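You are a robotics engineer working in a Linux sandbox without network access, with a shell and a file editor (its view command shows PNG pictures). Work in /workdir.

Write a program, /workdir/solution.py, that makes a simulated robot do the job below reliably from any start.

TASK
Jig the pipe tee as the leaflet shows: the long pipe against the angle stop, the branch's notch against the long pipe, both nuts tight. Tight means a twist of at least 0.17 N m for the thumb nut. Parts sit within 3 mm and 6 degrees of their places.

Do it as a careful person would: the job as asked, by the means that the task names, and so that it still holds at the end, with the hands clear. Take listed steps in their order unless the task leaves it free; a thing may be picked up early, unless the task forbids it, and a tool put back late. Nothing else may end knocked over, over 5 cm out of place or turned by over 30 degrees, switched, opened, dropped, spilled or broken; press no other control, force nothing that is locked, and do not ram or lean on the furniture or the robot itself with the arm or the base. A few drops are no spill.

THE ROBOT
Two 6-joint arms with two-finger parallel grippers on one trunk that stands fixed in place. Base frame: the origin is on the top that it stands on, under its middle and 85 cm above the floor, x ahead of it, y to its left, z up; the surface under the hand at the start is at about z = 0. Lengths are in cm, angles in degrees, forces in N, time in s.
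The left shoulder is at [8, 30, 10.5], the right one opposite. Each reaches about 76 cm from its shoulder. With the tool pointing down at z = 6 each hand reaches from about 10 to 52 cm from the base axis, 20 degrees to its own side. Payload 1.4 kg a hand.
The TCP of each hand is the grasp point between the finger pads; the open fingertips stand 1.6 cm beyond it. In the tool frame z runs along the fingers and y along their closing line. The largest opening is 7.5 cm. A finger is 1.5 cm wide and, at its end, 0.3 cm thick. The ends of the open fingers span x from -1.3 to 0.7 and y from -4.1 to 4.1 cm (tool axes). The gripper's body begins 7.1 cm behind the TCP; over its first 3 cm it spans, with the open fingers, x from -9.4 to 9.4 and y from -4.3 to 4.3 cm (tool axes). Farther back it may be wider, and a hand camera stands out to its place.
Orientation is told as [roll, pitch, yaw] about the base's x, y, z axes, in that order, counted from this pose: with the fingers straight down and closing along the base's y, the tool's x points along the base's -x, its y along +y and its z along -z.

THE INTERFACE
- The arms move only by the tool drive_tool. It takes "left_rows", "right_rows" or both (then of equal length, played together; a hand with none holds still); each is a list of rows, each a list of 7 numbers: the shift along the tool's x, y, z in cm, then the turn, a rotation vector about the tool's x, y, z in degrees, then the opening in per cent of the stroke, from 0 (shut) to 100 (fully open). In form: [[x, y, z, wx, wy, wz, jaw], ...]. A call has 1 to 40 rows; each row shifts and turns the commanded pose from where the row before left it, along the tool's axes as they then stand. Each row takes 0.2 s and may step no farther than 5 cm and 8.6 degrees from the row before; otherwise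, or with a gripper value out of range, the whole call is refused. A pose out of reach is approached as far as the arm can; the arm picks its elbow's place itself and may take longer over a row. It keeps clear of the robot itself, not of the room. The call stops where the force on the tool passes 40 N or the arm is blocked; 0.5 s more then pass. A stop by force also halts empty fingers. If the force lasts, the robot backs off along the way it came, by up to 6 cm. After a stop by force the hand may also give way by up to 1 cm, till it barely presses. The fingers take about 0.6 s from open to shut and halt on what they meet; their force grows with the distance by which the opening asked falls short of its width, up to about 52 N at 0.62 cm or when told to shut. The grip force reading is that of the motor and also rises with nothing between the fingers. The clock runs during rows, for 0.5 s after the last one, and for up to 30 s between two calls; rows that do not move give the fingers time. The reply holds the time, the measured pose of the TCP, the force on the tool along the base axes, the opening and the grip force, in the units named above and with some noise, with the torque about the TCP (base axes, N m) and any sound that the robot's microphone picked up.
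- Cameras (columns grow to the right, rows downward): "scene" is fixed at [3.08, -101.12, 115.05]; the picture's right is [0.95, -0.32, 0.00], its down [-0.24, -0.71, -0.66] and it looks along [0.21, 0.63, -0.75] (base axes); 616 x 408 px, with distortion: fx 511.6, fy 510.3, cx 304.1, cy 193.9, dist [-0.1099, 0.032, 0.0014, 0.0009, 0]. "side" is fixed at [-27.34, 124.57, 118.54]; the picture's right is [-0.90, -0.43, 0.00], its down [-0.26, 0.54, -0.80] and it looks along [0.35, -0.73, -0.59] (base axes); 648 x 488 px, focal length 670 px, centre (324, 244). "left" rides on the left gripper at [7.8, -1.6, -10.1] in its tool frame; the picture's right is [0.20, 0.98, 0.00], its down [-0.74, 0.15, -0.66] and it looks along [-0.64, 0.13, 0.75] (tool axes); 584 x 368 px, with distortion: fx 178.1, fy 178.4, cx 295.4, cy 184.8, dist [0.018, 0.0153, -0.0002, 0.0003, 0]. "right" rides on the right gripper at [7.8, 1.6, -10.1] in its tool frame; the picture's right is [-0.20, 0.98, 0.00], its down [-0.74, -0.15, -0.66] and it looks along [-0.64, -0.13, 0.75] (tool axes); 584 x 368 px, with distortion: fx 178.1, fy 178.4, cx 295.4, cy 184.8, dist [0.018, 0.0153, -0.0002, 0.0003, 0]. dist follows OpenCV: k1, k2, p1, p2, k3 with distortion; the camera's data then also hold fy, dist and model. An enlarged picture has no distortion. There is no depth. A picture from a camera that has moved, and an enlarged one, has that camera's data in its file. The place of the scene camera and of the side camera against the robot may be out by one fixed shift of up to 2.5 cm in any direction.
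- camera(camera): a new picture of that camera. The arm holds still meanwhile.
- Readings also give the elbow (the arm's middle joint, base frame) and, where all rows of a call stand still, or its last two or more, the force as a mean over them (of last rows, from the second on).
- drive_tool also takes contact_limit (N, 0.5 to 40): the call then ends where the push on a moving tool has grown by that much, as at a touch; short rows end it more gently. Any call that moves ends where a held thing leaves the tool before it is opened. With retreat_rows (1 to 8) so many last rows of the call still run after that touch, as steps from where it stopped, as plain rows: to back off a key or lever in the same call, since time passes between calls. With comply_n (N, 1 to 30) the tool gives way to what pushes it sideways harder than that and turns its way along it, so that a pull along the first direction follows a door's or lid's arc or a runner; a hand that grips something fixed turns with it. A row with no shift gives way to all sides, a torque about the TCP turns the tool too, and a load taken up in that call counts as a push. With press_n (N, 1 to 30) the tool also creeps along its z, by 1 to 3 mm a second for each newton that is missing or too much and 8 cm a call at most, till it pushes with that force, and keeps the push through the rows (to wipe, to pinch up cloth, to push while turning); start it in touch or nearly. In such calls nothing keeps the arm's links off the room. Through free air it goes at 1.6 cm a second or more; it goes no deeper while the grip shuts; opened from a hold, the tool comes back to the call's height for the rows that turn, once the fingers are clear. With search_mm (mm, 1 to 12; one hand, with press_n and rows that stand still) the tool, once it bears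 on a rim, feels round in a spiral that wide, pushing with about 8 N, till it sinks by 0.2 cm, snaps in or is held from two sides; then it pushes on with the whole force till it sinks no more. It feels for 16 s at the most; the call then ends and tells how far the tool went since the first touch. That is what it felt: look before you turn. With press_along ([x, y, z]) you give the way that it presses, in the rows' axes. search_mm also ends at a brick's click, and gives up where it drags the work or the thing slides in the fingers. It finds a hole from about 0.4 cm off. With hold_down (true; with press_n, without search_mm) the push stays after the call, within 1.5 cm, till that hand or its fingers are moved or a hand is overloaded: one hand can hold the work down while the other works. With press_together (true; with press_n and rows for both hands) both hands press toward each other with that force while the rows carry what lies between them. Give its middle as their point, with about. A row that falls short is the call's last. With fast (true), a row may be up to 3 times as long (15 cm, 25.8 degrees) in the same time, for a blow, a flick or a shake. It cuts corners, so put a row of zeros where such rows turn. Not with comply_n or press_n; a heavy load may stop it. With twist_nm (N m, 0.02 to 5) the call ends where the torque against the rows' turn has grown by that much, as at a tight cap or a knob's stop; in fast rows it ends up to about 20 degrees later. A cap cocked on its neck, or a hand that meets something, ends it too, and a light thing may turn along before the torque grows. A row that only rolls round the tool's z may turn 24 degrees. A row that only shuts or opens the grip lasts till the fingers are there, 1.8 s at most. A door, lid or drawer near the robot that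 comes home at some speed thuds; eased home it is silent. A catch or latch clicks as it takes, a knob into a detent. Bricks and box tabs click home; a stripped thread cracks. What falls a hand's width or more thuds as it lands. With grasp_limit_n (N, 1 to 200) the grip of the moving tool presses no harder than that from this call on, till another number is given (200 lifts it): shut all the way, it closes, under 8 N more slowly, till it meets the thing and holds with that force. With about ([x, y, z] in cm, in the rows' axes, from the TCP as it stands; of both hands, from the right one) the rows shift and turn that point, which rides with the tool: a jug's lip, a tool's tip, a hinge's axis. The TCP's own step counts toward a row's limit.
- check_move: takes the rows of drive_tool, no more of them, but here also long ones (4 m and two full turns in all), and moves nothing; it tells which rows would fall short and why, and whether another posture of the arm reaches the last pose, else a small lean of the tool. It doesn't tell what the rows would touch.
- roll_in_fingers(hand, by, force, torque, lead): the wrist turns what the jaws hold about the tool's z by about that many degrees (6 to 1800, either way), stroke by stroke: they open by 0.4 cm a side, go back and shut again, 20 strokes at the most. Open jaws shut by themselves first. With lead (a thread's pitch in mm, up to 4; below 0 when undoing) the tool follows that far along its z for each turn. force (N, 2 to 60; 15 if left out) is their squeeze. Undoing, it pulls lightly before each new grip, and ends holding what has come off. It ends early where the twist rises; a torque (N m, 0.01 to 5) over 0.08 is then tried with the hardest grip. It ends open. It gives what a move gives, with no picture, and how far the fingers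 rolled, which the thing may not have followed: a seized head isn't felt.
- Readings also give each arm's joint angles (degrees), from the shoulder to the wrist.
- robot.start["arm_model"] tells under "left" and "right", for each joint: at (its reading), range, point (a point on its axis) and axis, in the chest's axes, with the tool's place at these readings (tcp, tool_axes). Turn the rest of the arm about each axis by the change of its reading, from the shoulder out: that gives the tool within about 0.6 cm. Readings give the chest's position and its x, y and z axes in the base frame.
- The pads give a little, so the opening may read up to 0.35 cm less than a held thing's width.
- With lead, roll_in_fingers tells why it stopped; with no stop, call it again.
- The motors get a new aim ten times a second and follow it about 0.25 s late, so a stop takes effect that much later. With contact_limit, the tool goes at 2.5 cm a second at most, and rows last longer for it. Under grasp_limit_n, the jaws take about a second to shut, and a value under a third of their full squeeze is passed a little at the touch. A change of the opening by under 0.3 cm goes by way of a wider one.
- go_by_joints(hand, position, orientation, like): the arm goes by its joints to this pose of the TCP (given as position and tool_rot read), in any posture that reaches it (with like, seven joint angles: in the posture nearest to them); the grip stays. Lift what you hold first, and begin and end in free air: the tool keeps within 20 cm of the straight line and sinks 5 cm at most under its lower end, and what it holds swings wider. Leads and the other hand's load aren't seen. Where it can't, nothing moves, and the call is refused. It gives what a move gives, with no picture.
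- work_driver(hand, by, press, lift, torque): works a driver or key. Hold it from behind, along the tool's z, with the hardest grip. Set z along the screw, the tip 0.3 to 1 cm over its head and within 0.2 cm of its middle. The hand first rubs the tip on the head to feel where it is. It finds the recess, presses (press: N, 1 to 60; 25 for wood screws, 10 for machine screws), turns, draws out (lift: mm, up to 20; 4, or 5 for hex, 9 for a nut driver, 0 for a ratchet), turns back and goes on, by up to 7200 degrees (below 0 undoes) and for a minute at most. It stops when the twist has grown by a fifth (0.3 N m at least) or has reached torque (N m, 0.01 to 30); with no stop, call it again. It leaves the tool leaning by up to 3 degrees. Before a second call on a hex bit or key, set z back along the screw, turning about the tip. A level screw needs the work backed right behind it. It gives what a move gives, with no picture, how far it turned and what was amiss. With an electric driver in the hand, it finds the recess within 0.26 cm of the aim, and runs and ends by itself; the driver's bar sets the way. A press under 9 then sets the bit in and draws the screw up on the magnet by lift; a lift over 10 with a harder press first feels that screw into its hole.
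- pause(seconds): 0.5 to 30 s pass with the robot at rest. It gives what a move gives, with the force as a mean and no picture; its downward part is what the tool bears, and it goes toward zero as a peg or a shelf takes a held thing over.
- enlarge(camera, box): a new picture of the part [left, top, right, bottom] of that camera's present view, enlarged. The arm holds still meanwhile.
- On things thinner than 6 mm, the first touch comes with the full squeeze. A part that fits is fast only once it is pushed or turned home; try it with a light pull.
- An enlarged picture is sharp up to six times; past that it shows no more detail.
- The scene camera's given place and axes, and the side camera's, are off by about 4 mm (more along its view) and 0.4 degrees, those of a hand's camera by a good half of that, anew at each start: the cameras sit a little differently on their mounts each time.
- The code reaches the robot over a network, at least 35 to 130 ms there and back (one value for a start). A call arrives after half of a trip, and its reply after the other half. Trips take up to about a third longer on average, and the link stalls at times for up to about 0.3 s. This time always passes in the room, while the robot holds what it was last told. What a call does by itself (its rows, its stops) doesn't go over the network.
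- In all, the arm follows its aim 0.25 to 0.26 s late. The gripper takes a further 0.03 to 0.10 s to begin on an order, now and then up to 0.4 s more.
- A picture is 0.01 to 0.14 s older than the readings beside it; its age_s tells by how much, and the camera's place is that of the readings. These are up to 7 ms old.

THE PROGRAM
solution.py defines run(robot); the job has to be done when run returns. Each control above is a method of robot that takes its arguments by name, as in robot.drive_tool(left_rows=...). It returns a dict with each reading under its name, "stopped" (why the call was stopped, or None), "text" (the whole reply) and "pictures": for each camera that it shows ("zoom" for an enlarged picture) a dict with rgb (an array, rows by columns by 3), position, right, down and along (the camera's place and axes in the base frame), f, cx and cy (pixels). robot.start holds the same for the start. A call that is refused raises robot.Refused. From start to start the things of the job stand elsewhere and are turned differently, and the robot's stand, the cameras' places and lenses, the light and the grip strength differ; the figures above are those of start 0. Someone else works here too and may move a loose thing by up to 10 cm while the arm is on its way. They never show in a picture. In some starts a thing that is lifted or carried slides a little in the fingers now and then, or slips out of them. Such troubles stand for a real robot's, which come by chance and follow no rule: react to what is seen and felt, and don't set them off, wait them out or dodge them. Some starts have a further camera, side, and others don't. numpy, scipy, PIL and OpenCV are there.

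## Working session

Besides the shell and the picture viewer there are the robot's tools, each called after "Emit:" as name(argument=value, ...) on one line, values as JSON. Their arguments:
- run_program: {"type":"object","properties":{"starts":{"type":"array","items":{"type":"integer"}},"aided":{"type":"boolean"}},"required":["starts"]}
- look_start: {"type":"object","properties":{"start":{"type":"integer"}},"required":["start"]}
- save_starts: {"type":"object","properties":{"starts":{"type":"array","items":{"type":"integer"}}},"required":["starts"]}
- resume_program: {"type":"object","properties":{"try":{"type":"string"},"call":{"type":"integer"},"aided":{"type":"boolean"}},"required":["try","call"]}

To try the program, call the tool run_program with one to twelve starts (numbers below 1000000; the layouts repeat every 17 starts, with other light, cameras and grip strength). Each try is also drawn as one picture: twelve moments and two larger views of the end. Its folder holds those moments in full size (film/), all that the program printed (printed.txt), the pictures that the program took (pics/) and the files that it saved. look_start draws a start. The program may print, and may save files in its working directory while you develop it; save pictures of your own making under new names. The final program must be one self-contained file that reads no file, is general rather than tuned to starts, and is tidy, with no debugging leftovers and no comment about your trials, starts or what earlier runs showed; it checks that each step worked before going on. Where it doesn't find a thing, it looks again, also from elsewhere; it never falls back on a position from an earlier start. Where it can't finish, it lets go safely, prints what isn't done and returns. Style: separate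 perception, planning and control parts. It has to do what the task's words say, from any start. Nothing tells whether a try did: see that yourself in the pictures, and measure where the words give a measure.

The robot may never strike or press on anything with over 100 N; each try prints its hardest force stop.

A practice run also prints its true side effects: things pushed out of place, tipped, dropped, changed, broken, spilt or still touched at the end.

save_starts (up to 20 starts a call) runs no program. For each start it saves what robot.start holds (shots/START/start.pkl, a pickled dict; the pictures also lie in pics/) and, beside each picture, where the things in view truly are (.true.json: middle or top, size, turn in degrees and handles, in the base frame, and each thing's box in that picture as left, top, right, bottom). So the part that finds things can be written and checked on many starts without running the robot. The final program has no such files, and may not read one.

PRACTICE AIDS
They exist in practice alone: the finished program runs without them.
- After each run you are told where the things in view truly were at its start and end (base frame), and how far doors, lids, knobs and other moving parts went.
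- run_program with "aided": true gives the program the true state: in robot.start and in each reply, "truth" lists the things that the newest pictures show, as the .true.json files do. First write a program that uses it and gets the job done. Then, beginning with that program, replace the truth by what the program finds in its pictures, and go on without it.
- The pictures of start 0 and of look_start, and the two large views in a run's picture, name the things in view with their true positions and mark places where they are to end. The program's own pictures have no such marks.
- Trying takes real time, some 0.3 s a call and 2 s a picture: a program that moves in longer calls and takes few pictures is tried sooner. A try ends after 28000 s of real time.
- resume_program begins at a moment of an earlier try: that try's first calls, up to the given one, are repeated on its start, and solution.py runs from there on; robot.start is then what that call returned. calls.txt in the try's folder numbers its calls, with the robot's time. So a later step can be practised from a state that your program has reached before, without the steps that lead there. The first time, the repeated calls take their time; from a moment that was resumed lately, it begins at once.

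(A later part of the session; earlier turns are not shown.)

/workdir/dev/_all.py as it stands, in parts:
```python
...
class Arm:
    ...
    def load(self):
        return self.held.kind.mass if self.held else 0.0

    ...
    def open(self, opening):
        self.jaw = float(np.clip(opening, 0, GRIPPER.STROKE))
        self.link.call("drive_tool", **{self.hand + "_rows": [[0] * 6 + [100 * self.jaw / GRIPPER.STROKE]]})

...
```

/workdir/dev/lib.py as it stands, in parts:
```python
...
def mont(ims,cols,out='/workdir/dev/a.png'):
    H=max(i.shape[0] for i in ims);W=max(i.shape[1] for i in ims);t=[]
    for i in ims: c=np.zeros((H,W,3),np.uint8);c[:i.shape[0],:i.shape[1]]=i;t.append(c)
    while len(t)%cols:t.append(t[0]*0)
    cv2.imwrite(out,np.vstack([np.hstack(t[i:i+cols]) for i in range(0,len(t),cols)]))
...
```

Emit:
run_program(starts=[26,27,28,29,30,31,32,33,1,4,5,6], aided=true)

```text
start 26: the program ran to its end; ended at 178 s after 78 calls; force stops 0; side effects: none; picture: runs/009_start26/film.png
truly, at the start (base frame, cm): vee block middle [36.4, 35.0, 3.0], turned -84.0 degrees; vee block middle [39.3, 43.9, 2.1], turned -2.0 degrees; vee block middle [19.3, 42.7, 2.1], turned -180.0 degrees; angle stop middle [18.1, 33.2, 4.4], turned -84.0 degrees; locking pin middle [31.4, 24.1, 3.2], turned -154.0 degrees; locking pin middle [29.6, 43.0, 2.8], turned -62.0 degrees; long pipe middle [34.7, -26.3, 3.3], turned -100.0 degrees; notched branch pipe middle [38.9, -36.6, 3.3], turned -100.0 degrees; bridge clamp middle [20.2, -32.5, 1.8], turned 19.0 degrees; thumb nut middle [26.6, 24.2, 2.9], turned 50.0 degrees; thumb nut middle [19.6, 22.8, 2.9], turned -84.0 degrees; pipe board middle [33.9, -31.3, 1.2], turned -100.0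 degrees; emergency stop knob middle [9.0, 63.4, 8.2], slid to 0.0 (shut 0.0, open 0.7); tooling board middle [28.4, 29.7, 1.1], turned -84.0 degrees; axis far button middle [3.5, 71.2, 6.0], slid to -0.0 (shut 0.0, open 0.4); gas nozzle middle [51.3, -52.8, 2.7], turned -30.0 degrees
truly, at the end (base frame, cm): vee block middle [36.4, 35.0, 3.0], turned -84.0 degrees; vee block middle [39.3, 43.9, 2.1], turned -2.0 degrees; vee block middle [19.3, 42.7, 2.1], turned -180.0 degrees; angle stop middle [18.1, 33.2, 4.4], turned -84.0 degrees; locking pin middle [31.4, 24.1, 3.2], turned -154.0 degrees; locking pin middle [29.6, 43.0, 2.8], turned -62.0 degrees; long pipe middle [34.7, -26.3, 3.3], turned -100.0 degrees; notched branch pipe middle [38.9, -36.6, 3.3], turned -100.0 degrees; bridge clamp middle [20.2, -32.5, 1.8], turned 19.0 degrees; thumb nut middle [26.6, 24.2, 2.9], turned 50.0 degrees; thumb nut middle [19.6, 22.8, 2.9], turned -84.0 degrees; tooling board middle [28.4, 29.7, 1.1], turned -84.0 degrees; fixture plate middle [32.5, 1.0, 5.3], turned -90.0 degrees; steel test strip middle [28.0, -54.0, 0.3], turned -87.0 degrees; knurled fixture pin middle [55.0, 5.0, 0.9], turned -90.0 degrees; flat fixture stop middle [55.0, 2.8, 0.6], turned -90.0 degrees
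truly, parts that move: emergency stop knob slides from 0 (shut) to 7 (open) mm: 0 at the start, 0 to 0 on the way, 0 at the end; axis far button slides from 0 (shut) to 4 (open) mm: -0 at the start, -0 to -0 on the way, -0 at the end; axis home button slides from 0 (shut) to 4 (open) mm: -0 at the start, -0 to -0 on the way, -0 at the end
real 395.64003562927246 cpu 52.857719997

start 27: the program ran to its end; ended at 82 s after 21 calls; force stops 0; side effects: none; picture: runs/009_start27/film.png
truly, at the start (base frame, cm): vee block middle [38.9, 73.0, 3.0], turned -72.0 degrees; vee block middle [33.2, 71.2, 3.0], turned -72.0 degrees; vee block middle [27.5, 69.3, 3.0], turned -72.0 degrees; angle stop middle [21.4, 67.4, 4.4], turned -72.0 degrees; locking pin middle [30.6, 54.0, 2.8], turned 118.0 degrees; locking pin middle [38.7, 48.8, 2.8], turned -178.0 degrees; long pipe middle [23.9, 5.8, 3.3], turned -79.0 degrees; notched branch pipe middle [31.5, -2.4, 3.3], turned -79.0 degrees; bridge clamp middle [18.6, -10.0, 1.8], turned 101.0 degrees; thumb nut middle [34.4, 64.2, 2.9], turned -43.0 degrees; thumb nut middle [25.0, 57.5, 2.9], turned -72.0 degrees; gas nozzle middle [51.3, -22.8, 2.7], turned -30.0 degrees; steel test strip middle [28.0, -24.0, 0.3], turned -87.0 degrees; steel test strip middle [27.5, -40.0, 0.3], turned -95.0 degrees; welding torch middle [54.9, -43.3, 2.7], turned -30.0 degrees; torch trigger middle [43.9, -53.5, 5.3], slid to -0.0 (shut 0.0, open 0.3)
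truly, at the end (base frame, cm): vee block middle [38.9, 73.0, 3.0], turned -72.0 degrees; vee block middle [33.2, 71.2, 3.0], turned -72.0 degrees; vee block middle [27.5, 69.3, 3.0], turned -72.0 degrees; angle stop middle [21.4, 67.4, 4.4], turned -72.0 degrees; locking pin middle [30.6, 54.0, 2.8], turned 118.0 degrees; locking pin middle [38.7, 48.8, 2.8], turned -178.0 degrees; long pipe middle [23.9, 5.8, 3.3], turned -79.0 degrees; notched branch pipe middle [31.5, -2.4, 3.3], turned -79.0 degrees; bridge clamp middle [18.6, -10.0, 1.8], turned 101.0 degrees; thumb nut middle [34.4, 64.2, 2.9], turned -43.0 degrees; thumb nut middle [25.0, 57.5, 2.9], turned -72.0 degrees; steel test strip middle [27.5, -40.0, 0.3], turned -95.0 degrees; torch trigger middle [43.9, -53.5, 5.3], slid to -0.0 (shut 0.0, open 0.3); steel test strip middle [28.0, -24.0, 0.3], turned -87.0 degrees; welding torch middle [54.9, -43.3, 2.7], turned -30.0 degrees; fixture plate middle [32.5, 31.0, 5.3], turned -90.0 degrees
truly, parts that move: torch trigger slides from 0 (shut) to 3 (open) mm: -0 at the start, -0 to -0 on the way, -0 at the end; emergency stop knob slides from 0 (shut) to 7 (open) mm: 0 at the start, 0 to 0 on the way, 0 at the end; axis far button slides from 0 (shut) to 4 (open) mm: -0 at the start, -0 to -0 on the way, -0 at the end
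l last):
  File "solution.py", line 7, in run
    job.find_fixture();sc=job.scene;log('plate',sc.plate[:3,3],sc.plate[:2,0])
    ~~~~~~~~~~~~~~~~^^
  File "_src.py", line 1357, in find_fixture
    raise Trouble("the fixture plate is not to be seen")
_all.Trouble: the fixture plate is not to be seen

real 267.283411026001 cpu 56.584055945

start 28: the program ran to its end; ended at 177 s after 78 calls; force stops 0; side effects: none; picture: runs/009_start28/film.png
truly, at the start (base frame, cm): vee block middle [37.2, 29.1, 3.0], turned -82.0 degrees; vee block middle [31.3, 28.2, 3.0], turned -82.0 degrees; vee block middle [25.3, 27.4, 3.0], turned -82.0 degrees; angle stop middle [19.0, 26.4, 4.4], turned -82.0 degrees; locking pin middle [22.7, 11.5, 2.8], turned 23.0 degrees; locking pin middle [32.8, 17.9, 3.2], turned -82.0 degrees; long pipe middle [33.3, -34.7, 3.3], turned -89.0 degrees; notched branch pipe middle [39.3, -44.2, 3.3], turned -89.0 degrees; bridge clamp middle [39.4, -27.4, 1.0], turned 21.0 degrees; thumb nut middle [27.8, 20.2, 2.9], turned -34.0 degrees; thumb nut middle [22.0, 20.2, 2.9], turned 87.0 degrees; pipe board middle [33.4, -39.8, 1.2], turned -89.0 degrees; tooling board middle [29.4, 23.4, 1.1], turned -82.0 degrees; hollow metal block middle [59.2, -20.9, 5.6], turned -90.0 degrees; fixture plate middle [32.5, -9.0, 5.3], turned -90.0 degrees; steel base plate middle [59.4, -20.8, 0.4], turned -90.0 degrees
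truly, at the end (base frame, cm): vee block middle [37.2, 29.1, 3.0], turned -82.0 degrees; vee block middle [31.3, 28.2, 3.0], turned -82.0 degrees; vee block middle [25.3, 27.4, 3.0], turned -82.0 degrees; angle stop middle [19.0, 26.4, 4.4], turned -82.0 degrees; locking pin middle [22.7, 11.5, 2.8], turned 23.0 degrees; locking pin middle [32.8, 17.9, 3.2], turned -82.0 degrees; long pipe middle [33.3, -34.7, 3.3], turned -89.0 degrees; notched branch pipe middle [39.3, -44.2, 3.3], turned -89.0 degrees; bridge clamp middle [39.4, -27.4, 1.0], turned 21.0 degrees; thumb nut middle [27.8, 20.2, 2.9], turned -34.0 degrees; thumb nut middle [22.0, 20.2, 2.9], turned 87.0 degrees; tooling board middle [29.4, 23.4, 1.1], turned -82.0 degrees; fixture plate middle [32.5, -9.0, 5.3], turned -90.0 degrees; pipe board middle [33.4, -39.8, 1.2], turned -89.0 degrees; knurled fixture pin middle [55.0, -5.0, 0.9], turned -90.0 degrees; steel test strip middle [28.0, -64.0, 0.3], turned -87.0 degrees
truly, parts that move: axis carriage slides from 0 (shut) to 1300 (open) mm: 0 at the start, 0 to 0 on the way, 0 at the end; emergency stop knob slides from 0 (shut) to 7 (open) mm: 0 at the start, 0 to 0 on the way, 0 at the end; axis far button slides from 0 (shut) to 4 (open) mm: -0 at the start, -0 to -0 on the way, -0 at the end; axis home button slides from 0 (shut) to 4 (open) mm: -0 at the start, -0 to -0 on the way, -0 at the end
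real 388.95101737976074 cpu 49.292235076

start 29: the program ran to its end; ended at 174 s after 76 calls; force stops 0; side effects: none; picture: runs/009_start29/film.png
truly, at the start (base frame, cm): vee block middle [36.0, 26.5, 3.0], turned -94.0 degrees; vee block middle [30.0, 26.9, 3.0], turned -94.0 degrees; vee block middle [20.9, 10.1, 2.1], turned 158.0 degrees; angle stop middle [18.6, 25.9, 4.4], turned 77.0 degrees; locking pin middle [36.3, 9.5, 2.8], turned -87.0 degrees; locking pin middle [25.8, 11.3, 2.8], turned 76.0 degrees; long pipe middle [30.3, -34.7, 3.3], turned -106.0 degrees; notched branch pipe middle [33.4, -45.4, 3.3], turned -106.0 degrees; bridge clamp middle [32.8, -26.5, 1.1], turned -17.0 degrees; thumb nut middle [25.3, 17.5, 2.9], turned 13.0 degrees; thumb nut middle [18.0, 18.7, 2.9], turned 89.0 degrees; tooling board middle [27.2, 22.6, 1.1], turned -94.0 degrees; pipe board middle [28.9, -39.6, 1.2], turned -106.0 degrees; hollow metal block middle [59.2, -20.9, 5.6], turned -90.0 degrees; fixture plate middle [32.5, -9.0, 5.3], turned -90.0 degrees; steel base plate middle [59.4, -20.8, 0.4], turned -90.0 degrees
truly, at the end (base frame, cm): vee block middle [36.0, 26.5, 3.0], turned -94.0 degrees; vee block middle [30.0, 26.9, 3.0], turned -94.0 degrees; vee block middle [20.9, 10.1, 2.1], turned 158.0 degrees; angle stop middle [18.6, 25.9, 4.4], turned 77.0 degrees; locking pin middle [36.3, 9.5, 2.8], turned -87.0 degrees; locking pin middle [25.8, 11.3, 2.8], turned 76.0 degrees; long pipe middle [30.3, -34.7, 3.3], turned -106.0 degrees; notched branch pipe middle [33.4, -45.4, 3.3], turned -106.0 degrees; bridge clamp middle [32.8, -26.5, 1.1], turned -17.0 degrees; thumb nut middle [25.3, 17.5,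 2.9], turned 13.0 degrees; thumb nut middle [18.0, 18.7, 2.9], turned 89.0 degrees; tooling board middle [27.2, 22.6, 1.1], turned -94.0 degrees; pipe board middle [28.9, -39.6, 1.2], turned -106.0 degrees; fixture plate middle [32.5, -9.0, 5.3], turned -90.0 degrees; steel test strip middle [28.0, -64.0, 0.3], turned -87.0 degrees; steel test strip middle [27.5, -80.0, 0.3], turned -95.0 degrees
truly, parts that move: axis carriage slides from 0 (shut) to 1300 (open) mm: 0 at the start, 0 to 0 on the way, 0 at the end; emergency stop knob slides from 0 (shut) to 7 (open) mm: 0 at the start, 0 to 0 on the way, 0 at the end; axis far button slides from 0 (shut) to 4 (open) mm: -0 at the start, -0 to -0 on the way, -0 at the end; axis home button slides from 0 (shut) to 4 (open) mm: -0 at the start, -0 to -0 on the way, -0 at the end
real 390.16753578186035 cpu 44.789257796

start 30: the program ran to its end; ended at 167 s after 76 calls; force stops 0; side effects: none; picture: runs/009_start30/film.png
truly, at the start (base frame, cm): vee block middle [34.2, 43.6, 2.1], turned 4.0 degrees; vee block middle [35.0, 36.0, 3.0], turned -90.0 degrees; vee block middle [29.0, 36.0, 3.0], turned -90.0 degrees; angle stop middle [22.6, 36.0, 4.4], turned -90.0 degrees; locking pin middle [32.7, 20.5, 2.8], turned 154.0 degrees; locking pin middle [28.3, 18.5, 2.8], turned -94.0 degrees; long pipe middle [33.0, -24.0, 3.3], turned -89.0 degrees; notched branch pipe middle [39.2, -33.3, 3.3], turned -89.0 degrees; bridge clamp middle [23.8, -41.6, 1.0], turned -160.0 degrees; thumb nut middle [33.2, 28.9, 2.9], turned -127.0 degrees; thumb nut middle [28.0, 26.9, 2.9], turned 115.0 degrees; pipe board middle [33.2, -29.0, 1.2], turned -89.0 degrees; tooling board middle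 [32.5, 31.5, 1.1], turned -90.0 degrees; gas nozzle middle [51.3, -52.8, 2.7], turned -30.0 degrees; hollow metal block middle [59.2, -10.9, 5.6], turned -90.0 degrees; steel test strip middle [28.0, -54.0, 0.3], turned -87.0 degrees
truly, at the end (base frame, cm): vee block middle [34.2, 43.6, 2.1], turned 4.0 degrees; vee block middle [35.0, 36.0, 3.0], turned -90.0 degrees; vee block middle [29.0, 36.0, 3.0], turned -90.0 degrees; angle stop middle [22.6, 36.0, 4.4], turned -90.0 degrees; locking pin middle [32.7, 20.5, 2.8], turned 154.0 degrees; locking pin middle [28.3, 18.5, 2.8], turned -94.0 degrees; long pipe middle [33.0, -24.0, 3.3], turned -89.0 degrees; notched branch pipe middle [39.2, -33.3, 3.3], turned -89.0 degrees; bridge clamp middle [23.8, -41.6, 1.0], turned -160.0 degrees; thumb nut middle [33.2, 28.9, 2.9], turned -127.0 degrees; thumb nut middle [28.0, 26.9, 2.9], turned 115.0 degrees; tooling board middle [32.5, 31.5, 1.1], turned -90.0 degrees; steel test strip middle [28.0, -54.0, 0.3], turned -87.0 degrees; fixture plate middle [32.5, 1.0, 5.3], turned -90.0 degrees; steel test strip middle [27.5, -70.0, 0.3], turned -95.0 degrees; emergency stop knob middle [9.0, 63.4, 8.2], slid to 0.0 (shut 0.0, open 0.7)
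truly, parts that move: emergency stop knob slides from 0 (shut) to 7 (open) mm: 0 at the start, 0 to 0 on the way, 0 at the end; axis far button slides from 0 (shut) to 4 (open) mm: -0 at the start, -0 to -0 on the way, -0 at the end; axis home button slides from 0 (shut) to 4 (open) mm: -0 at the start, -0 to -0 on the way, -0 at the end
real 378.3971390724182 cpu 45.426541964

start 31: the program ran to its end; ended at 182 s after 78 calls; force stops 0; side effects: none; picture: runs/009_start31/film.png
truly, at the start (base frame, cm): vee block middle [41.0, 41.0, 3.0], turned -90.0 degrees; vee block middle [35.0, 41.0, 3.0], turned -90.0 degrees; vee block middle [29.0, 41.0, 3.0], turned -90.0 degrees; angle stop middle [22.6, 41.0, 4.4], turned -90.0 degrees; locking pin middle [34.6, 24.2, 2.8], turned -68.0 degrees; locking pin middle [18.4, 30.6, 2.8], turned -57.0 degrees; long pipe middle [29.2, -19.0, 3.3], turned -90.0 degrees; notched branch pipe middle [35.1, -28.5, 3.3], turned -90.0 degrees; bridge clamp middle [30.9, -35.2, 1.0], turned 180.0 degrees; thumb nut middle [27.3, 28.9, 2.9], turned -41.0 degrees; thumb nut middle [23.0, 30.5, 2.9], turned -90.0 degrees; tooling board middle [32.5, 36.5, 1.1], turned -90.0 degrees; pipe board middle [29.2, -24.1, 1.2], turned -90.0 degrees; gas nozzle middle [51.3, -47.8, 2.7], turned -30.0 degrees; steel test strip middle [28.0, -49.0, 0.3], turned -87.0 degrees; fixture plate middle [32.5, 6.0, 5.3], turned -90.0 degrees
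truly, at the end (base frame, cm): vee block middle [41.0, 41.0, 3.0], turned -90.0 degrees; vee block middle [35.0, 41.0, 3.0], turned -90.0 degrees; vee block middle [29.0, 41.0, 3.0], turned -90.0 degrees; angle stop middle [22.6, 41.0, 4.4], turned -90.0 degrees; locking pin middle [34.6, 24.2, 2.8], turned -68.0 degrees; locking pin middle [18.4, 30.6, 2.8], turned -57.0 degrees; long pipe middle [29.2, -19.0, 3.3], turned -90.0 degrees; notched branch pipe middle [35.1, -28.5, 3.3], turned -90.0 degrees; bridge clamp middle [30.9, -35.2, 1.0], turned 180.0 degrees; thumb nut middle [27.3, 28.9, 2.9], turned -41.0 degrees; thumb nut middle [23.0, 30.5, 2.9], turned -90.0 degrees; fixture plate middle [32.5, 6.0, 5.3], turned -90.0 degrees; tooling board middle [32.5, 36.5, 1.1], turned -90.0 degrees; knurled fixture pin middle [55.0, 10.0, 0.9], turned -90.0 degrees; steel test strip middle [28.0, -49.0, 0.3], turned -87.0 degrees; flat fixture stop middle [55.0, 7.8, 0.6], turned -90.0 degrees
truly, parts that move: emergency stop knob slides from 0 (shut) to 7 (open) mm: 0 at the start, 0 to 0 on the way, 0 at the end; axis far button slides from 0 (shut) to 4 (open) mm: -0 at the start, -0 to -0 on the way, -0 at the end
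real 396.55499386787415 cpu 52.901100091

start 32: the program ran to its end; ended at 168 s after 76 calls; force stops 0; side effects: none; picture: runs/009_start32/film.png
truly, at the start (base frame, cm): vee block middle [36.3, 28.7, 3.0], turned -89.0 degrees; vee block middle [30.3, 28.6, 3.0], turned -89.0 degrees; vee block middle [24.3, 28.5, 3.0], turned -89.0 degrees; angle stop middle [17.9, 28.4, 4.4], turned -89.0 degrees; locking pin middle [33.5, 9.0, 2.8], turned -164.0 degrees; locking pin middle [26.1, 9.7, 2.8], turned 14.0 degrees; long pipe middle [33.6, -34.7, 3.3], turned -91.0 degrees; notched branch pipe middle [39.3, -44.3, 3.3], turned -91.0 degrees; bridge clamp middle [22.1, -51.7, 1.3], turned -143.0 degrees; thumb nut middle [24.0, 21.1, 2.9], turned -118.0 degrees; thumb nut middle [17.9, 21.5, 2.9], turned 57.0 degrees; pipe board middle [33.5, -39.8, 1.2], turned -91.0 degrees; tooling board middle [27.8, 24.1, 1.1], turned -89.0 degrees; hollow metal block middle [59.2, -20.9, 5.6], turned -90.0 degrees; fixture plate middle [32.5, -9.0, 5.3], turned -90.0 degrees; steel base plate middle [59.4, -20.8, 0.4], turned -90.0 degrees
truly, at the end (base frame, cm): vee block middle [36.3, 28.7, 3.0], turned -89.0 degrees; vee block middle [30.3, 28.6, 3.0], turned -89.0 degrees; vee block middle [24.3, 28.5, 3.0], turned -89.0 degrees; angle stop middle [17.9, 28.4, 4.4], turned -89.0 degrees; locking pin middle [33.5, 9.0, 2.8], turned -164.0 degrees; locking pin middle [26.1, 9.7, 2.8], turned 14.0 degrees; long pipe middle [33.6, -34.7, 3.3], turned -91.0 degrees; notched branch pipe middle [39.3, -44.3, 3.3], turned -91.0 degrees; bridge clamp middle [22.1, -51.7, 1.3], turned -143.0 degrees; thumb nut middle [24.0, 21.1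, 2.9], turned -118.0 degrees; thumb nut middle [17.9, 21.5, 2.9], turned 57.0 degrees; tooling board middle [27.8, 24.1, 1.1], turned -89.0 degrees; fixture plate middle [32.5, -9.0, 5.3], turned -90.0 degrees; pipe board middle [33.5, -39.8, 1.2], turned -91.0 degrees; steel test strip middle [28.0, -64.0, 0.3], turned -87.0 degrees; knurled fixture pin middle [55.0, -5.0, 0.9], turned -90.0 degrees
truly, parts that move: axis carriage slides from 0 (shut) to 1300 (open) mm: 0 at the start, 0 to 0 on the way, 0 at the end; emergency stop knob slides from 0 (shut) to 7 (open) mm: 0 at the start, 0 to 0 on the way, 0 at the end; axis far button slides from 0 (shut) to 4 (open) mm: -0 at the start, -0 to -0 on the way, -0 at the end; axis home button slides from 0 (shut) to 4 (open) mm: -0 at the start, -0 to -0 on the way, -0 at the end
real 381.47238421440125 cpu 45.588485569

start 33: the program ran to its end; ended at 81 s after 21 calls; force stops 0; side effects: none; picture: runs/009_start33/film.png
truly, at the start (base frame, cm): vee block middle [31.1, 83.9, 2.1], turned 168.0 degrees; vee block middle [35.0, 76.0, 3.0], turned -90.0 degrees; vee block middle [29.0, 76.0, 3.0], turned -90.0 degrees; angle stop middle [22.6, 76.0, 4.4], turned -90.0 degrees; locking pin middle [25.4, 60.1, 2.8], turned 84.0 degrees; locking pin middle [35.0, 65.5, 3.2], turned -90.0 degrees; long pipe middle [23.3, 16.3, 3.3], turned -76.0 degrees; notched branch pipe middle [31.2, 8.4, 3.3], turned -76.0 degrees; bridge clamp middle [11.6, 2.6, 1.0], turned 98.0 degrees; thumb nut middle [29.0, 65.5, 2.9], turned -90.0 degrees; thumb nut middle [23.0, 65.5, 2.9], turned -90.0 degrees; welding torch middle [54.9, -33.3, 2.7], turned -30.0 degrees; torch trigger middle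 [43.9, -43.5, 5.3], slid to -0.0 (shut 0.0, open 0.3); fixture plate middle [32.5, 41.0, 5.3], turned -90.0 degrees; steel test strip middle [27.5, -30.0, 0.3], turned -95.0 degrees; hollow metal block middle [59.2, 29.1, 5.6], turned -90.0 degrees
truly, at the end (base frame, cm): vee block middle [31.1, 83.9, 2.1], turned 168.0 degrees; vee block middle [35.0, 76.0, 3.0], turned -90.0 degrees; vee block middle [29.0, 76.0, 3.0], turned -90.0 degrees; angle stop middle [22.6, 76.0, 4.4], turned -90.0 degrees; locking pin middle [25.4, 60.1, 2.8], turned 84.0 degrees; locking pin middle [35.0, 65.5, 3.2], turned -90.0 degrees; long pipe middle [23.3, 16.3, 3.3], turned -76.0 degrees; notched branch pipe middle [31.2, 8.4, 3.3], turned -76.0 degrees; bridge clamp middle [11.6, 2.6, 1.0], turned 98.0 degrees; thumb nut middle [29.0, 65.5, 2.9], turned -90.0 degrees; thumb nut middle [23.0, 65.5, 2.9], turned -90.0 degrees; fixture plate middle [32.5, 41.0, 5.3], turned -90.0 degrees; torch trigger middle [43.9, -43.5, 5.3], slid to -0.0 (shut 0.0, open 0.3); steel test strip middle [27.5, -30.0, 0.3], turned -95.0 degrees; welding torch middle [54.9, -33.3, 2.7], turned -30.0 degrees; tooling board middle [32.5, 71.5, 1.1], turned -90.0 degrees
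truly, parts that move: torch trigger slides from 0 (shut) to 3 (open) mm: -0 at the start, -0 to -0 on the way, -0 at the end
l last):
  File "solution.py", line 7, in run
    job.find_fixture();sc=job.scene;log('plate',sc.plate[:3,3],sc.plate[:2,0])
    ~~~~~~~~~~~~~~~~^^
  File "_src.py", line 1357, in find_fixture
    raise Trouble("the fixture plate is not to be seen")
_all.Trouble: the fixture plate is not to be seen

real 266.3398208618164 cpu 55.986849938

start 1: the program ran to its end; ended at 178 s after 78 calls; force stops 0; side effects: none; picture: runs/009_start1/film.png
truly, at the start (base frame, cm): vee block middle [39.6, 47.2, 3.0], turned -79.0 degrees; vee block middle [33.7, 46.0, 3.0], turned -79.0 degrees; vee block middle [27.8, 44.9, 3.0], turned -79.0 degrees; angle stop middle [21.8, 45.2, 4.4], turned 104.0 degrees; locking pin middle [19.3, 24.2, 2.8], turned -166.0 degrees; locking pin middle [36.4, 24.0, 2.8], turned 154.0 degrees; long pipe middle [28.2, -19.9, 3.3], turned -78.0 degrees; notched branch pipe middle [36.0, -28.0, 3.3], turned -78.0 degrees; bridge clamp middle [31.4, -36.1, 1.0], turned 8.0 degrees; thumb nut middle [31.6, 36.9, 2.9], turned -150.0 degrees; thumb nut middle [23.9, 33.4, 2.9], turned -79.0 degrees; emergency stop knob middle [9.0, 68.4, 8.2], slid to 0.0 (shut 0.0, open 0.7); pipe board middle [29.3, -24.9, 1.2], turned -78.0 degrees; gas nozzle middle [51.3, -47.8, 2.7], turned -30.0 degrees; axis far button middle [3.5, 76.2, 6.0], slid to -0.0 (shut 0.0, open 0.4); tooling board middle [32.1, 41.1, 1.1], turned -79.0 degrees
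truly, at the end (base frame, cm): vee block middle [39.6, 47.2, 3.0], turned -79.0 degrees; vee block middle [33.7, 46.0, 3.0], turned -79.0 degrees; vee block middle [27.8, 44.9, 3.0], turned -79.0 degrees; angle stop middle [21.8, 45.2, 4.4], turned 104.0 degrees; locking pin middle [19.3, 24.2, 2.8], turned -166.0 degrees; locking pin middle [36.4, 24.0, 2.8], turned 154.0 degrees; long pipe middle [28.2, -19.9, 3.3], turned -78.0 degrees; notched branch pipe middle [36.0, -28.0, 3.3], turned -78.0 degrees; bridge clamp middle [31.4, -36.1, 1.0], turned 8.0 degrees; thumb nut middle [31.6, 36.9, 2.9], turned -150.0 degrees; thumb nut middle [23.9, 33.4, 2.9], turned -79.0 degrees; tooling board middle [32.1, 41.1, 1.1], turned -79.0 degrees; fixture plate middle [32.5, 6.0, 5.3], turned -90.0 degrees; steel test strip middle [28.0, -49.0, 0.3], turned -87.0 degrees; knurled fixture pin middle [55.0, 10.0, 0.9], turned -90.0 degrees; flat fixture stop middle [55.0, 7.8, 0.6], turned -90.0 degrees
truly, parts that move: emergency stop knob slides from 0 (shut) to 7 (open) mm: 0 at the start, 0 to 0 on the way, 0 at the end; axis far button slides from 0 (shut) to 4 (open) mm: -0 at the start, -0 to -0 on the way, -0 at the end; axis home button slides from 0 (shut) to 4 (open) mm: -0 at the start, -0 to -0 on the way, -0 at the end
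real 386.2483789920807 cpu 49.32628953

start 4: the program ran to its end; ended at 176 s after 78 calls; force stops 0; side effects: none; picture: runs/009_start4/film.png
truly, at the start (base frame, cm): vee block middle [38.3, 27.8, 3.0], turned -99.0 degrees; vee block middle [30.9, 9.6, 2.1], turned 8.0 degrees; vee block middle [26.5, 29.7, 3.0], turned -99.0 degrees; angle stop middle [20.2, 30.7, 4.4], turned -99.0 degrees; locking pin middle [39.2, 10.3, 2.8], turned -164.0 degrees; locking pin middle [19.3, 0.6, 2.8], turned -29.0 degrees; long pipe middle [31.7, -38.3, 3.3], turned -93.0 degrees; notched branch pipe middle [37.1, -48.1, 3.3], turned -93.0 degrees; bridge clamp middle [18.0, -46.8, 1.8], turned -32.0 degrees; thumb nut middle [32.1, 22.0, 2.9], turned 156.0 degrees; thumb nut middle [18.2, 22.4, 2.9], turned 135.0 degrees; tooling board middle [29.2, 24.7, 1.1], turned -99.0 degrees; pipe board middle [31.4, -43.4, 1.2], turned -93.0 degrees; hollow metal block middle [59.2, -20.9, 5.6], turned -90.0 degrees; fixture plate middle [32.5, -9.0, 5.3], turned -90.0 degrees; steel base plate middle [59.4, -20.8, 0.4], turned -90.0 degrees
truly, at the end (base frame, cm): vee block middle [38.3, 27.8, 3.0], turned -99.0 degrees; vee block middle [30.9, 9.6, 2.1], turned 8.0 degrees; vee block middle [26.5, 29.7, 3.0], turned -99.0 degrees; angle stop middle [20.2, 30.7, 4.4], turned -99.0 degrees; locking pin middle [39.2, 10.3, 2.8], turned -164.0 degrees; locking pin middle [19.3, 0.6, 2.8], turned -29.0 degrees; long pipe middle [31.7, -38.3, 3.3], turned -93.0 degrees; notched branch pipe middle [37.1, -48.1, 3.3], turned -93.0 degrees; bridge clamp middle [18.0, -46.8, 1.8], turned -32.0 degrees; thumb nut middle [32.1, 22.0, 2.9], turned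 156.0 degrees; thumb nut middle [18.2, 22.4, 2.9], turned 135.0 degrees; tooling board middle [29.2, 24.7, 1.1], turned -99.0 degrees; pipe board middle [31.4, -43.4, 1.2], turned -93.0 degrees; fixture plate middle [32.5, -9.0, 5.3], turned -90.0 degrees; steel test strip middle [28.0, -64.0, 0.3], turned -87.0 degrees; emergency stop knob middle [9.0, 53.4, 8.2], slid to 0.0 (shut 0.0, open 0.7)
truly, parts that move: axis carriage slides from 0 (shut) to 1300 (open) mm: 0 at the start, 0 to 0 on the way, 0 at the end; emergency stop knob slides from 0 (shut) to 7 (open) mm: 0 at the start, 0 to 0 on the way, 0 at the end; axis far button slides from 0 (shut) to 4 (open) mm: -0 at the start, -0 to -0 on the way, -0 at the end; axis home button slides from 0 (shut) to 4 (open) mm: -0 at the start, -0 to -0 on the way, -0 at the end
real 383.5789225101471 cpu 52.100377395

start 5: the program ran to its end; ended at 78 s after 33 calls; force stops 0; side effects: none; picture: runs/009_start5/film.png
truly, at the start (base frame, cm): vee block middle [38.3, 55.7, 3.0], turned -86.0 degrees; vee block middle [32.4, 63.8, 2.1], turned 4.0 degrees; vee block middle [26.3, 54.9, 3.0], turned -86.0 degrees; angle stop middle [19.9, 54.4, 4.4], turned -86.0 degrees; locking pin middle [21.8, 61.1, 2.8], turned -178.0 degrees; locking pin middle [19.3, 34.2, 2.8], turned 65.0 degrees; long pipe middle [33.8, -3.1, 3.3], turned -93.0 degrees; notched branch pipe middle [39.3, -12.9, 3.3], turned -93.0 degrees; bridge clamp middle [19.9, -9.1, 1.8], turned -144.0 degrees; thumb nut middle [26.1, 47.2, 2.9], turned 73.0 degrees; thumb nut middle [19.9, 44.5, 2.9], turned -169.0 degrees; gas nozzle middle [51.3, -32.8, 2.7], turned -30.0 degrees; steel test strip middle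 [28.0, -34.0, 0.3], turned -87.0 degrees; emergency stop knob middle [9.0, 83.4, 8.2], slid to 0.0 (shut 0.0, open 0.7); pipe board middle [33.6, -8.2, 1.2], turned -93.0 degrees; steel test strip middle [27.5, -50.0, 0.3], turned -95.0 degrees
truly, at the end (base frame, cm): vee block middle [38.3, 55.7, 3.0], turned -86.0 degrees; vee block middle [32.4, 63.8, 2.1], turned 4.0 degrees; vee block middle [26.3, 54.9, 3.0], turned -86.0 degrees; angle stop middle [19.9, 54.4, 4.4], turned -86.0 degrees; locking pin middle [21.8, 61.1, 2.8], turned -178.0 degrees; locking pin middle [19.3, 34.2, 2.8], turned 65.0 degrees; long pipe middle [33.8, -3.1, 3.3], turned -93.0 degrees; notched branch pipe middle [39.3, -12.9, 3.3], turned -93.0 degrees; bridge clamp middle [19.9, -9.1, 1.8], turned -144.0 degrees; thumb nut middle [26.1, 47.2, 2.9], turned 73.0 degrees; thumb nut middle [19.9, 44.5, 2.9], turned -169.0 degrees; fixture plate middle [32.5, 21.0, 5.3], turned -90.0 degrees; tooling board middle [30.1, 50.6, 1.1], turned -86.0 degrees; pipe board middle [33.6, -8.2, 1.2], turned -93.0 degrees; emergency stop knob middle [9.0, 83.4, 8.2], slid to 0.0 (shut 0.0, open 0.7); knurled fixture pin middle [55.0, 20.0, 0.9], turned -19.0 degrees
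truly, parts that move: emergency stop knob slides from 0 (shut) to 7 (open) mm: 0 at the start, 0 to 0 on the way, 0 at the end; axis far button slides from 0 (shut) to 4 (open) mm: -0 at the start, -0 to -0 on the way, -0 at the end; torch trigger slides from 0 (shut) to 3 (open) mm: -0 at the start, -0 to -0 on the way, -0 at the end
~^^^^^^^^^^^^^^^^^^^^
  File "_src.py", line 1289, in visit
    self.travel(scene, joints)
    ~~~~~~~~~~~^^^^^^^^^^^^^^^
  File "_src.py", line 1298, in travel
    raise Trouble(f"the {self.hand} hand did not get to its goal ({stopped})")
_all.Trouble: the right hand did not get to its goal (None)

real 162.5619580745697 cpu 22.853488279

start 6: the program ran to its end; ended at 81 s after 21 calls; force stops 0; side effects: none; picture: runs/009_start6/film.png
truly, at the start (base frame, cm): vee block middle [41.0, 31.0, 3.0], turned -90.0 degrees; vee block middle [35.0, 31.0, 3.0], turned -90.0 degrees; vee block middle [27.5, 42.3, 1.4], turned 176.0 degrees; angle stop middle [22.6, 31.0, 4.4], turned -90.0 degrees; locking pin middle [41.0, 20.5, 3.2], turned -90.0 degrees; locking pin middle [36.8, 38.2, 2.8], turned 179.0 degrees; long pipe middle [26.2, -30.3, 3.3], turned -94.0 degrees; notched branch pipe middle [31.5, -40.1, 3.3], turned -94.0 degrees; bridge clamp middle [19.4, -45.2, 1.8], turned -124.0 degrees; thumb nut middle [32.6, 24.0, 2.9], turned 69.0 degrees; thumb nut middle [29.8, 19.0, 2.9], turned 23.0 degrees; tooling board middle [32.5, 26.5, 1.1], turned -90.0 degrees; pipe board middle [25.9, -35.3, 1.2], turned -94.0 degrees; hollow metal block middle [59.2, -15.9, 5.6], turned -90.0 degrees; steel base plate middle [59.4, -15.8, 0.4], turned -90.0 degrees; fixture plate middle [32.5, -4.0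, 5.3], turned -90.0 degrees
truly, at the end (base frame, cm): vee block middle [41.0, 31.0, 3.0], turned -90.0 degrees; vee block middle [35.0, 31.0, 3.0], turned -90.0 degrees; vee block middle [27.5, 42.3, 1.4], turned 176.0 degrees; angle stop middle [22.6, 31.0, 4.4], turned -90.0 degrees; locking pin middle [41.0, 20.5, 3.2], turned -90.0 degrees; locking pin middle [36.8, 38.2, 2.8], turned 179.0 degrees; long pipe middle [26.2, -30.3, 3.3], turned -94.0 degrees; notched branch pipe middle [31.5, -40.1, 3.3], turned -94.0 degrees; bridge clamp middle [19.4, -45.2, 1.8], turned -124.0 degrees; thumb nut middle [32.6, 24.0, 2.9], turned 69.0 degrees; thumb nut middle [29.8, 19.0, 2.9], turned 23.0 degrees; emergency stop knob middle [9.0, 58.4, 8.2], slid to 0.0 (shut 0.0, open 0.7); axis far button middle [3.5, 66.2, 6.0], slid to -0.0 (shut 0.0, open 0.4); axis home button middle [3.5, 71.2, 6.0], slid to -0.0 (shut 0.0, open 0.4); pipe board middle [25.9, -35.3, 1.2], turned -94.0 degrees; steel test strip middle [28.0, -59.0, 0.3], turned -87.0 degrees
truly, parts that move: emergency stop knob slides from 0 (shut) to 7 (open) mm: 0 at the start, 0 to 0 on the way, 0 at the end; axis far button slides from 0 (shut) to 4 (open) mm: -0 at the start, -0 to -0 on the way, -0 at the end; axis home button slides from 0 (shut) to 4 (open) mm: -0 at the start, -0 to -0 on the way, -0 at the end
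l last):
  File "solution.py", line 7, in run
    job.find_fixture();sc=job.scene;log('plate',sc.plate[:3,3],sc.plate[:2,0])
    ~~~~~~~~~~~~~~~~^^
  File "_src.py", line 1357, in find_fixture
    raise Trouble("the fixture plate is not to be seen")
_all.Trouble: the fixture plate is not to be seen

real 251.32855200767517 cpu 57.227458666
```

```bash
cd /workdir && for s in 27 33 6; do echo "=== $s"; grep found runs/009_start$s/log.txt; done; for s in 26 28 29 30 31 32 1 4 5; do echo "== $s"; grep "found\|boards\|\] plate \[" runs/009_start$s/log.txt | cut -d']' -f2- | cut -c1-120| sed 's/\(\.[0-9][0-9]\)[0-9]*/\1/g'; done; cat > dev/t.py <<'E'
from lib import *
o=pickle.load(open('runs/009_start5/out.pkl','rb'))
for c,k,r in o['calls'][-2:]:
    print(c,len(k.get('right_rows',[])),[l for l in r['text'].split('\n') if 'right' in l and ('joint' in l or 'pos' in l or 'reach' in l)]);print()
ims=[]
for s in (27,6):
    for f in sorted(glob.glob(f'runs/009_start{s}/pics/*left.png'))[1:4]:ims.append(cv2.imread(f))
mont(ims,3)
E
python dev/t.py
```

```text
=== 27
[4 10s 28r] found 0.33862042092508626 560 [40.9  32.72  2.12] [ 1.   -0.   -0.07]
[6 19s 67r] found 0.29862664102398667 386 [42.37 28.95  3.63] [-0.01  1.    0.07]
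[8 28s 98r] found 0.7589984614853561 235 [30.28 31.01  2.3 ] [-1.   -0.    0.07]
[10 36s 143r] found 0.18611214035344442 462 [45.32 44.03  1.74] [-0.01  1.    0.04]
[15 53s 194r] found 0.24140122320746643 496 [43.73 16.08  4.89] [-0.    1.    0.02]
[17 63s 212r] found 0.43900713925763263 488 [28.49 28.38  6.18] [ 0.   -1.   -0.04]
[19 72s 241r] found 0.20365601846196488 566 [ 42.98 -73.18   5.56] [0.96 0.24 0.16]
[21 82s 267r] found 0.23552272417799966 468 [ 12.87 -65.78   2.65] [-0.02  1.   -0.07]
=== 33
[4 8s 26r] found 0.8973508545461195 331 [32.74 40.92  3.12] [-1.    0.01 -0.02]
[6 17s 66r] found 0.25502240509871604 511 [40.37 17.35  2.4 ] [ 0. -1. -0.]
[8 26s 100r] found 0.9053561221948152 401 [32.58 41.14  3.21] [ 1.   -0.    0.01]
[10 35s 145r] found 0.5485643723098987 435 [32.44 51.28  3.26] [-1.    0.   -0.01]
[15 53s 194r] found 0.17405067304866456 496 [ 45.83 -49.82   6.51] [ 1.   -0.05 -0.  ]
[17 62s 214r] found 0.15963411846811298 423 [12.02 30.3   5.89] [-0.99 -0.04 -0.13]
[19 72s 241r] found 0.16781204137028835 569 [ 37.3  -61.12   5.15] [-1.   -0.02 -0.03]
[21 81s 266r] found 0.21102710155064613 547 [ 48.15 -55.02   4.2 ] [0.99 0.12 0.07]
=== 6
[4 8s 39r] found 0.7343204283480989 305 [30.41 -3.2   1.89] [-1.    0.04  0.04]
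[6 17s 82r] found 0.6893868141683501 561 [31.1  -2.54  2.52] [ 1.   -0.03 -0.01]
[8 27s 116r] found 0.2035298027059839 515 [42.04 38.82  2.04] [-0.99  0.14 -0.07]
[10 36s 154r] found 0.20925200022968632 490 [ 6.82 74.38  1.59] [-0.99  0.1  -0.02]
[15 53s 192r] found 0.39416681478651966 570 [40.62 -5.07  0.95] [ 0.99 -0.02 -0.11]
[17 63s 214r] found 0.832201074915482 485 [31.33 -6.84  1.28] [ 1.   -0.02 -0.07]
[19 72s 232r] found 0.22212852409829015 561 [ 53.97 -56.35   5.23] [ 0.75 -0.64  0.14]
[21 81s 251r] found 0.21435214304838712 534 [ 51.37 -52.26   4.65] [ 0.15  0.99 -0.07]
== 26
 found 0.51 501 [38.42  0.99  3.88] [ 1.   -0.02  0.04]
 found 0.67 558 [32.74  0.11  5.02] [ 1.   -0.01  0.05]
 found 0.17 548 [38.12 46.33  2.5 ] [ 0.99  0.09 -0.09]
 found 0.23 477 [55.99 39.2   1.13] [-0.   -1.   -0.06]
 found 0.78 402 [33.47  0.13  2.06] [-1.    0.   -0.01]
 found 0.74 567 [33.63  0.56  3.22] [ 1.   -0.    0.01]
 plate [33.18  0.33  3.  ] [ 1. -0.]
 boards [array([29., 29.]), array([ 33.5, -31. ])]
== 28
 found 0.54 470 [ 38.29 -10.22   4.57] [1.   0.01 0.  ]
 found 0.71 558 [31.66 -9.89  4.6 ] [ 1.    0.02 -0.02]
 found 0.17 536 [43.79 33.25  5.22] [ 1.   -0.04  0.08]
 found 0.39 485 [57.98 38.38  2.07] [ 0.02 -1.    0.  ]
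 found 0.86 367 [32.12 -9.39  2.75] [-1.    0.01  0.02]
 found 0.85 479 [32.35 -9.95  2.71] [ 1.   -0.01 -0.02]
 plate [32.   -9.92  3.  ] [1.   0.01]
 boards [array([28.5, 22. ]), array([ 36.5, -38.5])]
== 29
 found 0.77 373 [33.57 -9.16  3.69] [-1.    0.02 -0.06]
 found 0.75 544 [ 33.   -10.43   5.58] [ 1.   -0.    0.06]
 found 0.36 557 [48.62 38.76  1.8 ] [-0.01 -1.   -0.04]
 found 0.44 423 [46.59 39.88  1.3 ] [-0.   -1.   -0.07]
 found 0.87 398 [32.69 -8.92  3.66] [-1.   -0.03 -0.04]
 plate [33.13 -9.04  3.  ] [-1.   -0.01]
 boards [array([27.5, 23. ]), array([ 29., -38.])]
== 30
 found 0.77 303 [30.6   1.23  2.63] [-1.    0.01  0.05]
 found 0.74 520 [31.21  2.23  2.01] [ 1.   -0.02 -0.05]
 found 0.35 507 [55.64 16.25 -1.08] [-1.    0.03  0.06]
 found 0.35 383 [60.54 34.91 -0.19] [-1.    0.01  0.07]
 found 0.86 390 [32.98  0.86  2.82] [-1.    0.07  0.06]
 plate [31.79  1.04  3.  ] [-1.    0.04]
 boards [array([33., 31.]), array([ 31., -28.])]
== 31
 found 0.56 451 [36.94  6.17  2.86] [ 1.   -0.   -0.02]
 found 0.73 509 [32.27  6.42  2.84] [ 1.   -0.01 -0.02]
 found 0.37 506 [37.18 52.28 -0.62] [ 0.   -1.    0.02]
 found 0.38 473 [60.95 36.79  0.06] [-0.   -1.    0.01]
 found 0.77 336 [31.68  3.99  1.69] [-1.   -0.03 -0.01]
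 found 0.65 570 [32.7   4.47  3.52] [-1.   -0.02 -0.05]
 plate [32.19  4.23  3.  ] [-1.   -0.03]
 boards [array([31.5, 31.5]), array([ 29.5, -25.5])]
== 32
 found 0.74 318 [31.65 -9.34  3.5 ] [-1.    0.02 -0.  ]
 found 0.74 559 [31.22 -9.25  3.86] [ 1.   -0.02 -0.  ]
 found 0.35 528 [56.88 16.72  0.36] [-1.    0.01  0.01]
 found 0.17 488 [12.43 66.7   5.1 ] [ 0.03 -1.    0.06]
 found 0.83 406 [34.02 -9.39  3.78] [-1.   -0.03 -0.08]
 plate [32.84 -9.36  3.  ] [-1. -0.]
 boards [array([28. , 23.5]), array([ 33., -40.])]
== 1
 found 0.80 402 [33.9   5.32  4.33] [-1.   -0.02 -0.05]
 found 0.77 538 [32.92  4.19  4.53] [1.   0.02 0.03]
 found 0.31 572 [62.98 14.21  2.75] [-1.   -0.04 -0.01]
 found 0.38 428 [58.05 35.31  1.78] [ 0.02 -1.   -0.03]
 found 0.81 319 [30.35  6.03  3.05] [-1.   -0.06 -0.03]
 found 0.71 569 [31.07  6.81  4.04] [-1.   -0.07 -0.02]
 plate [32.49  6.07  3.  ] [-1.   -0.04]
 boards [array([29.5, 39. ]), array([ 30.5, -25. ])]
== 4
 found 0.51 473 [38.03 -7.77  2.06] [ 1.    0.02 -0.03]
 found 0.69 564 [32.73 -7.21  3.16] [ 1.    0.04 -0.  ]
 found 0.16 531 [43.78 38.31  5.46] [-0.07 -1.    0.01]
 found 0.42 358 [45.63 37.91 -0.3 ] [ 0.04 -1.    0.  ]
 found 0.77 398 [32.51 -8.18  3.79] [-1.    0.02  0.  ]
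 found 0.74 494 [31.64 -8.3   3.37] [ 1.   -0.02 -0.02]
 plate [32.18 -7.76  3.  ] [1.   0.01]
 boards [array([28.5, 25.5]), array([ 29.5, -40.5])]
== 5
 found 0.87 303 [30.79 22.56  2.03] [-1.    0.03  0.06]
 found 0.87 345 [32.5  23.56  2.77] [-1.    0.03  0.02]
 plate [31.65 23.06  3.  ] [-1.    0.03]
drive_tool 12 ['right_position: [17.19, 21.48, 15.87]', 'right_joint angles: [79.6, 43.6, 0.0, 39.2, 67.7, 105.0, 38.5]', 'right hand out of reach, approached as far as the arm can: row 11 (row 11: the arm would meet the other arm; short by 0.8 cm and 4.0 degrees)', "right joints allow a turn about the tool's z of: [40.0, 0.0]"]

drive_tool 3 ['right_position: [17.22, 21.48, 15.87]', 'right_joint angles: [79.5, 43.6, 0.0, 39.2, 67.7, 105.0, 38.5]', 'right hand out of reach, approached as far as the arm can: row 1 (row 1: the arm would meet the other arm; short by 0.3 cm and 2.0 degrees)', "right joints allow a turn about the tool's z of: [40.0, 0.0]"]
```

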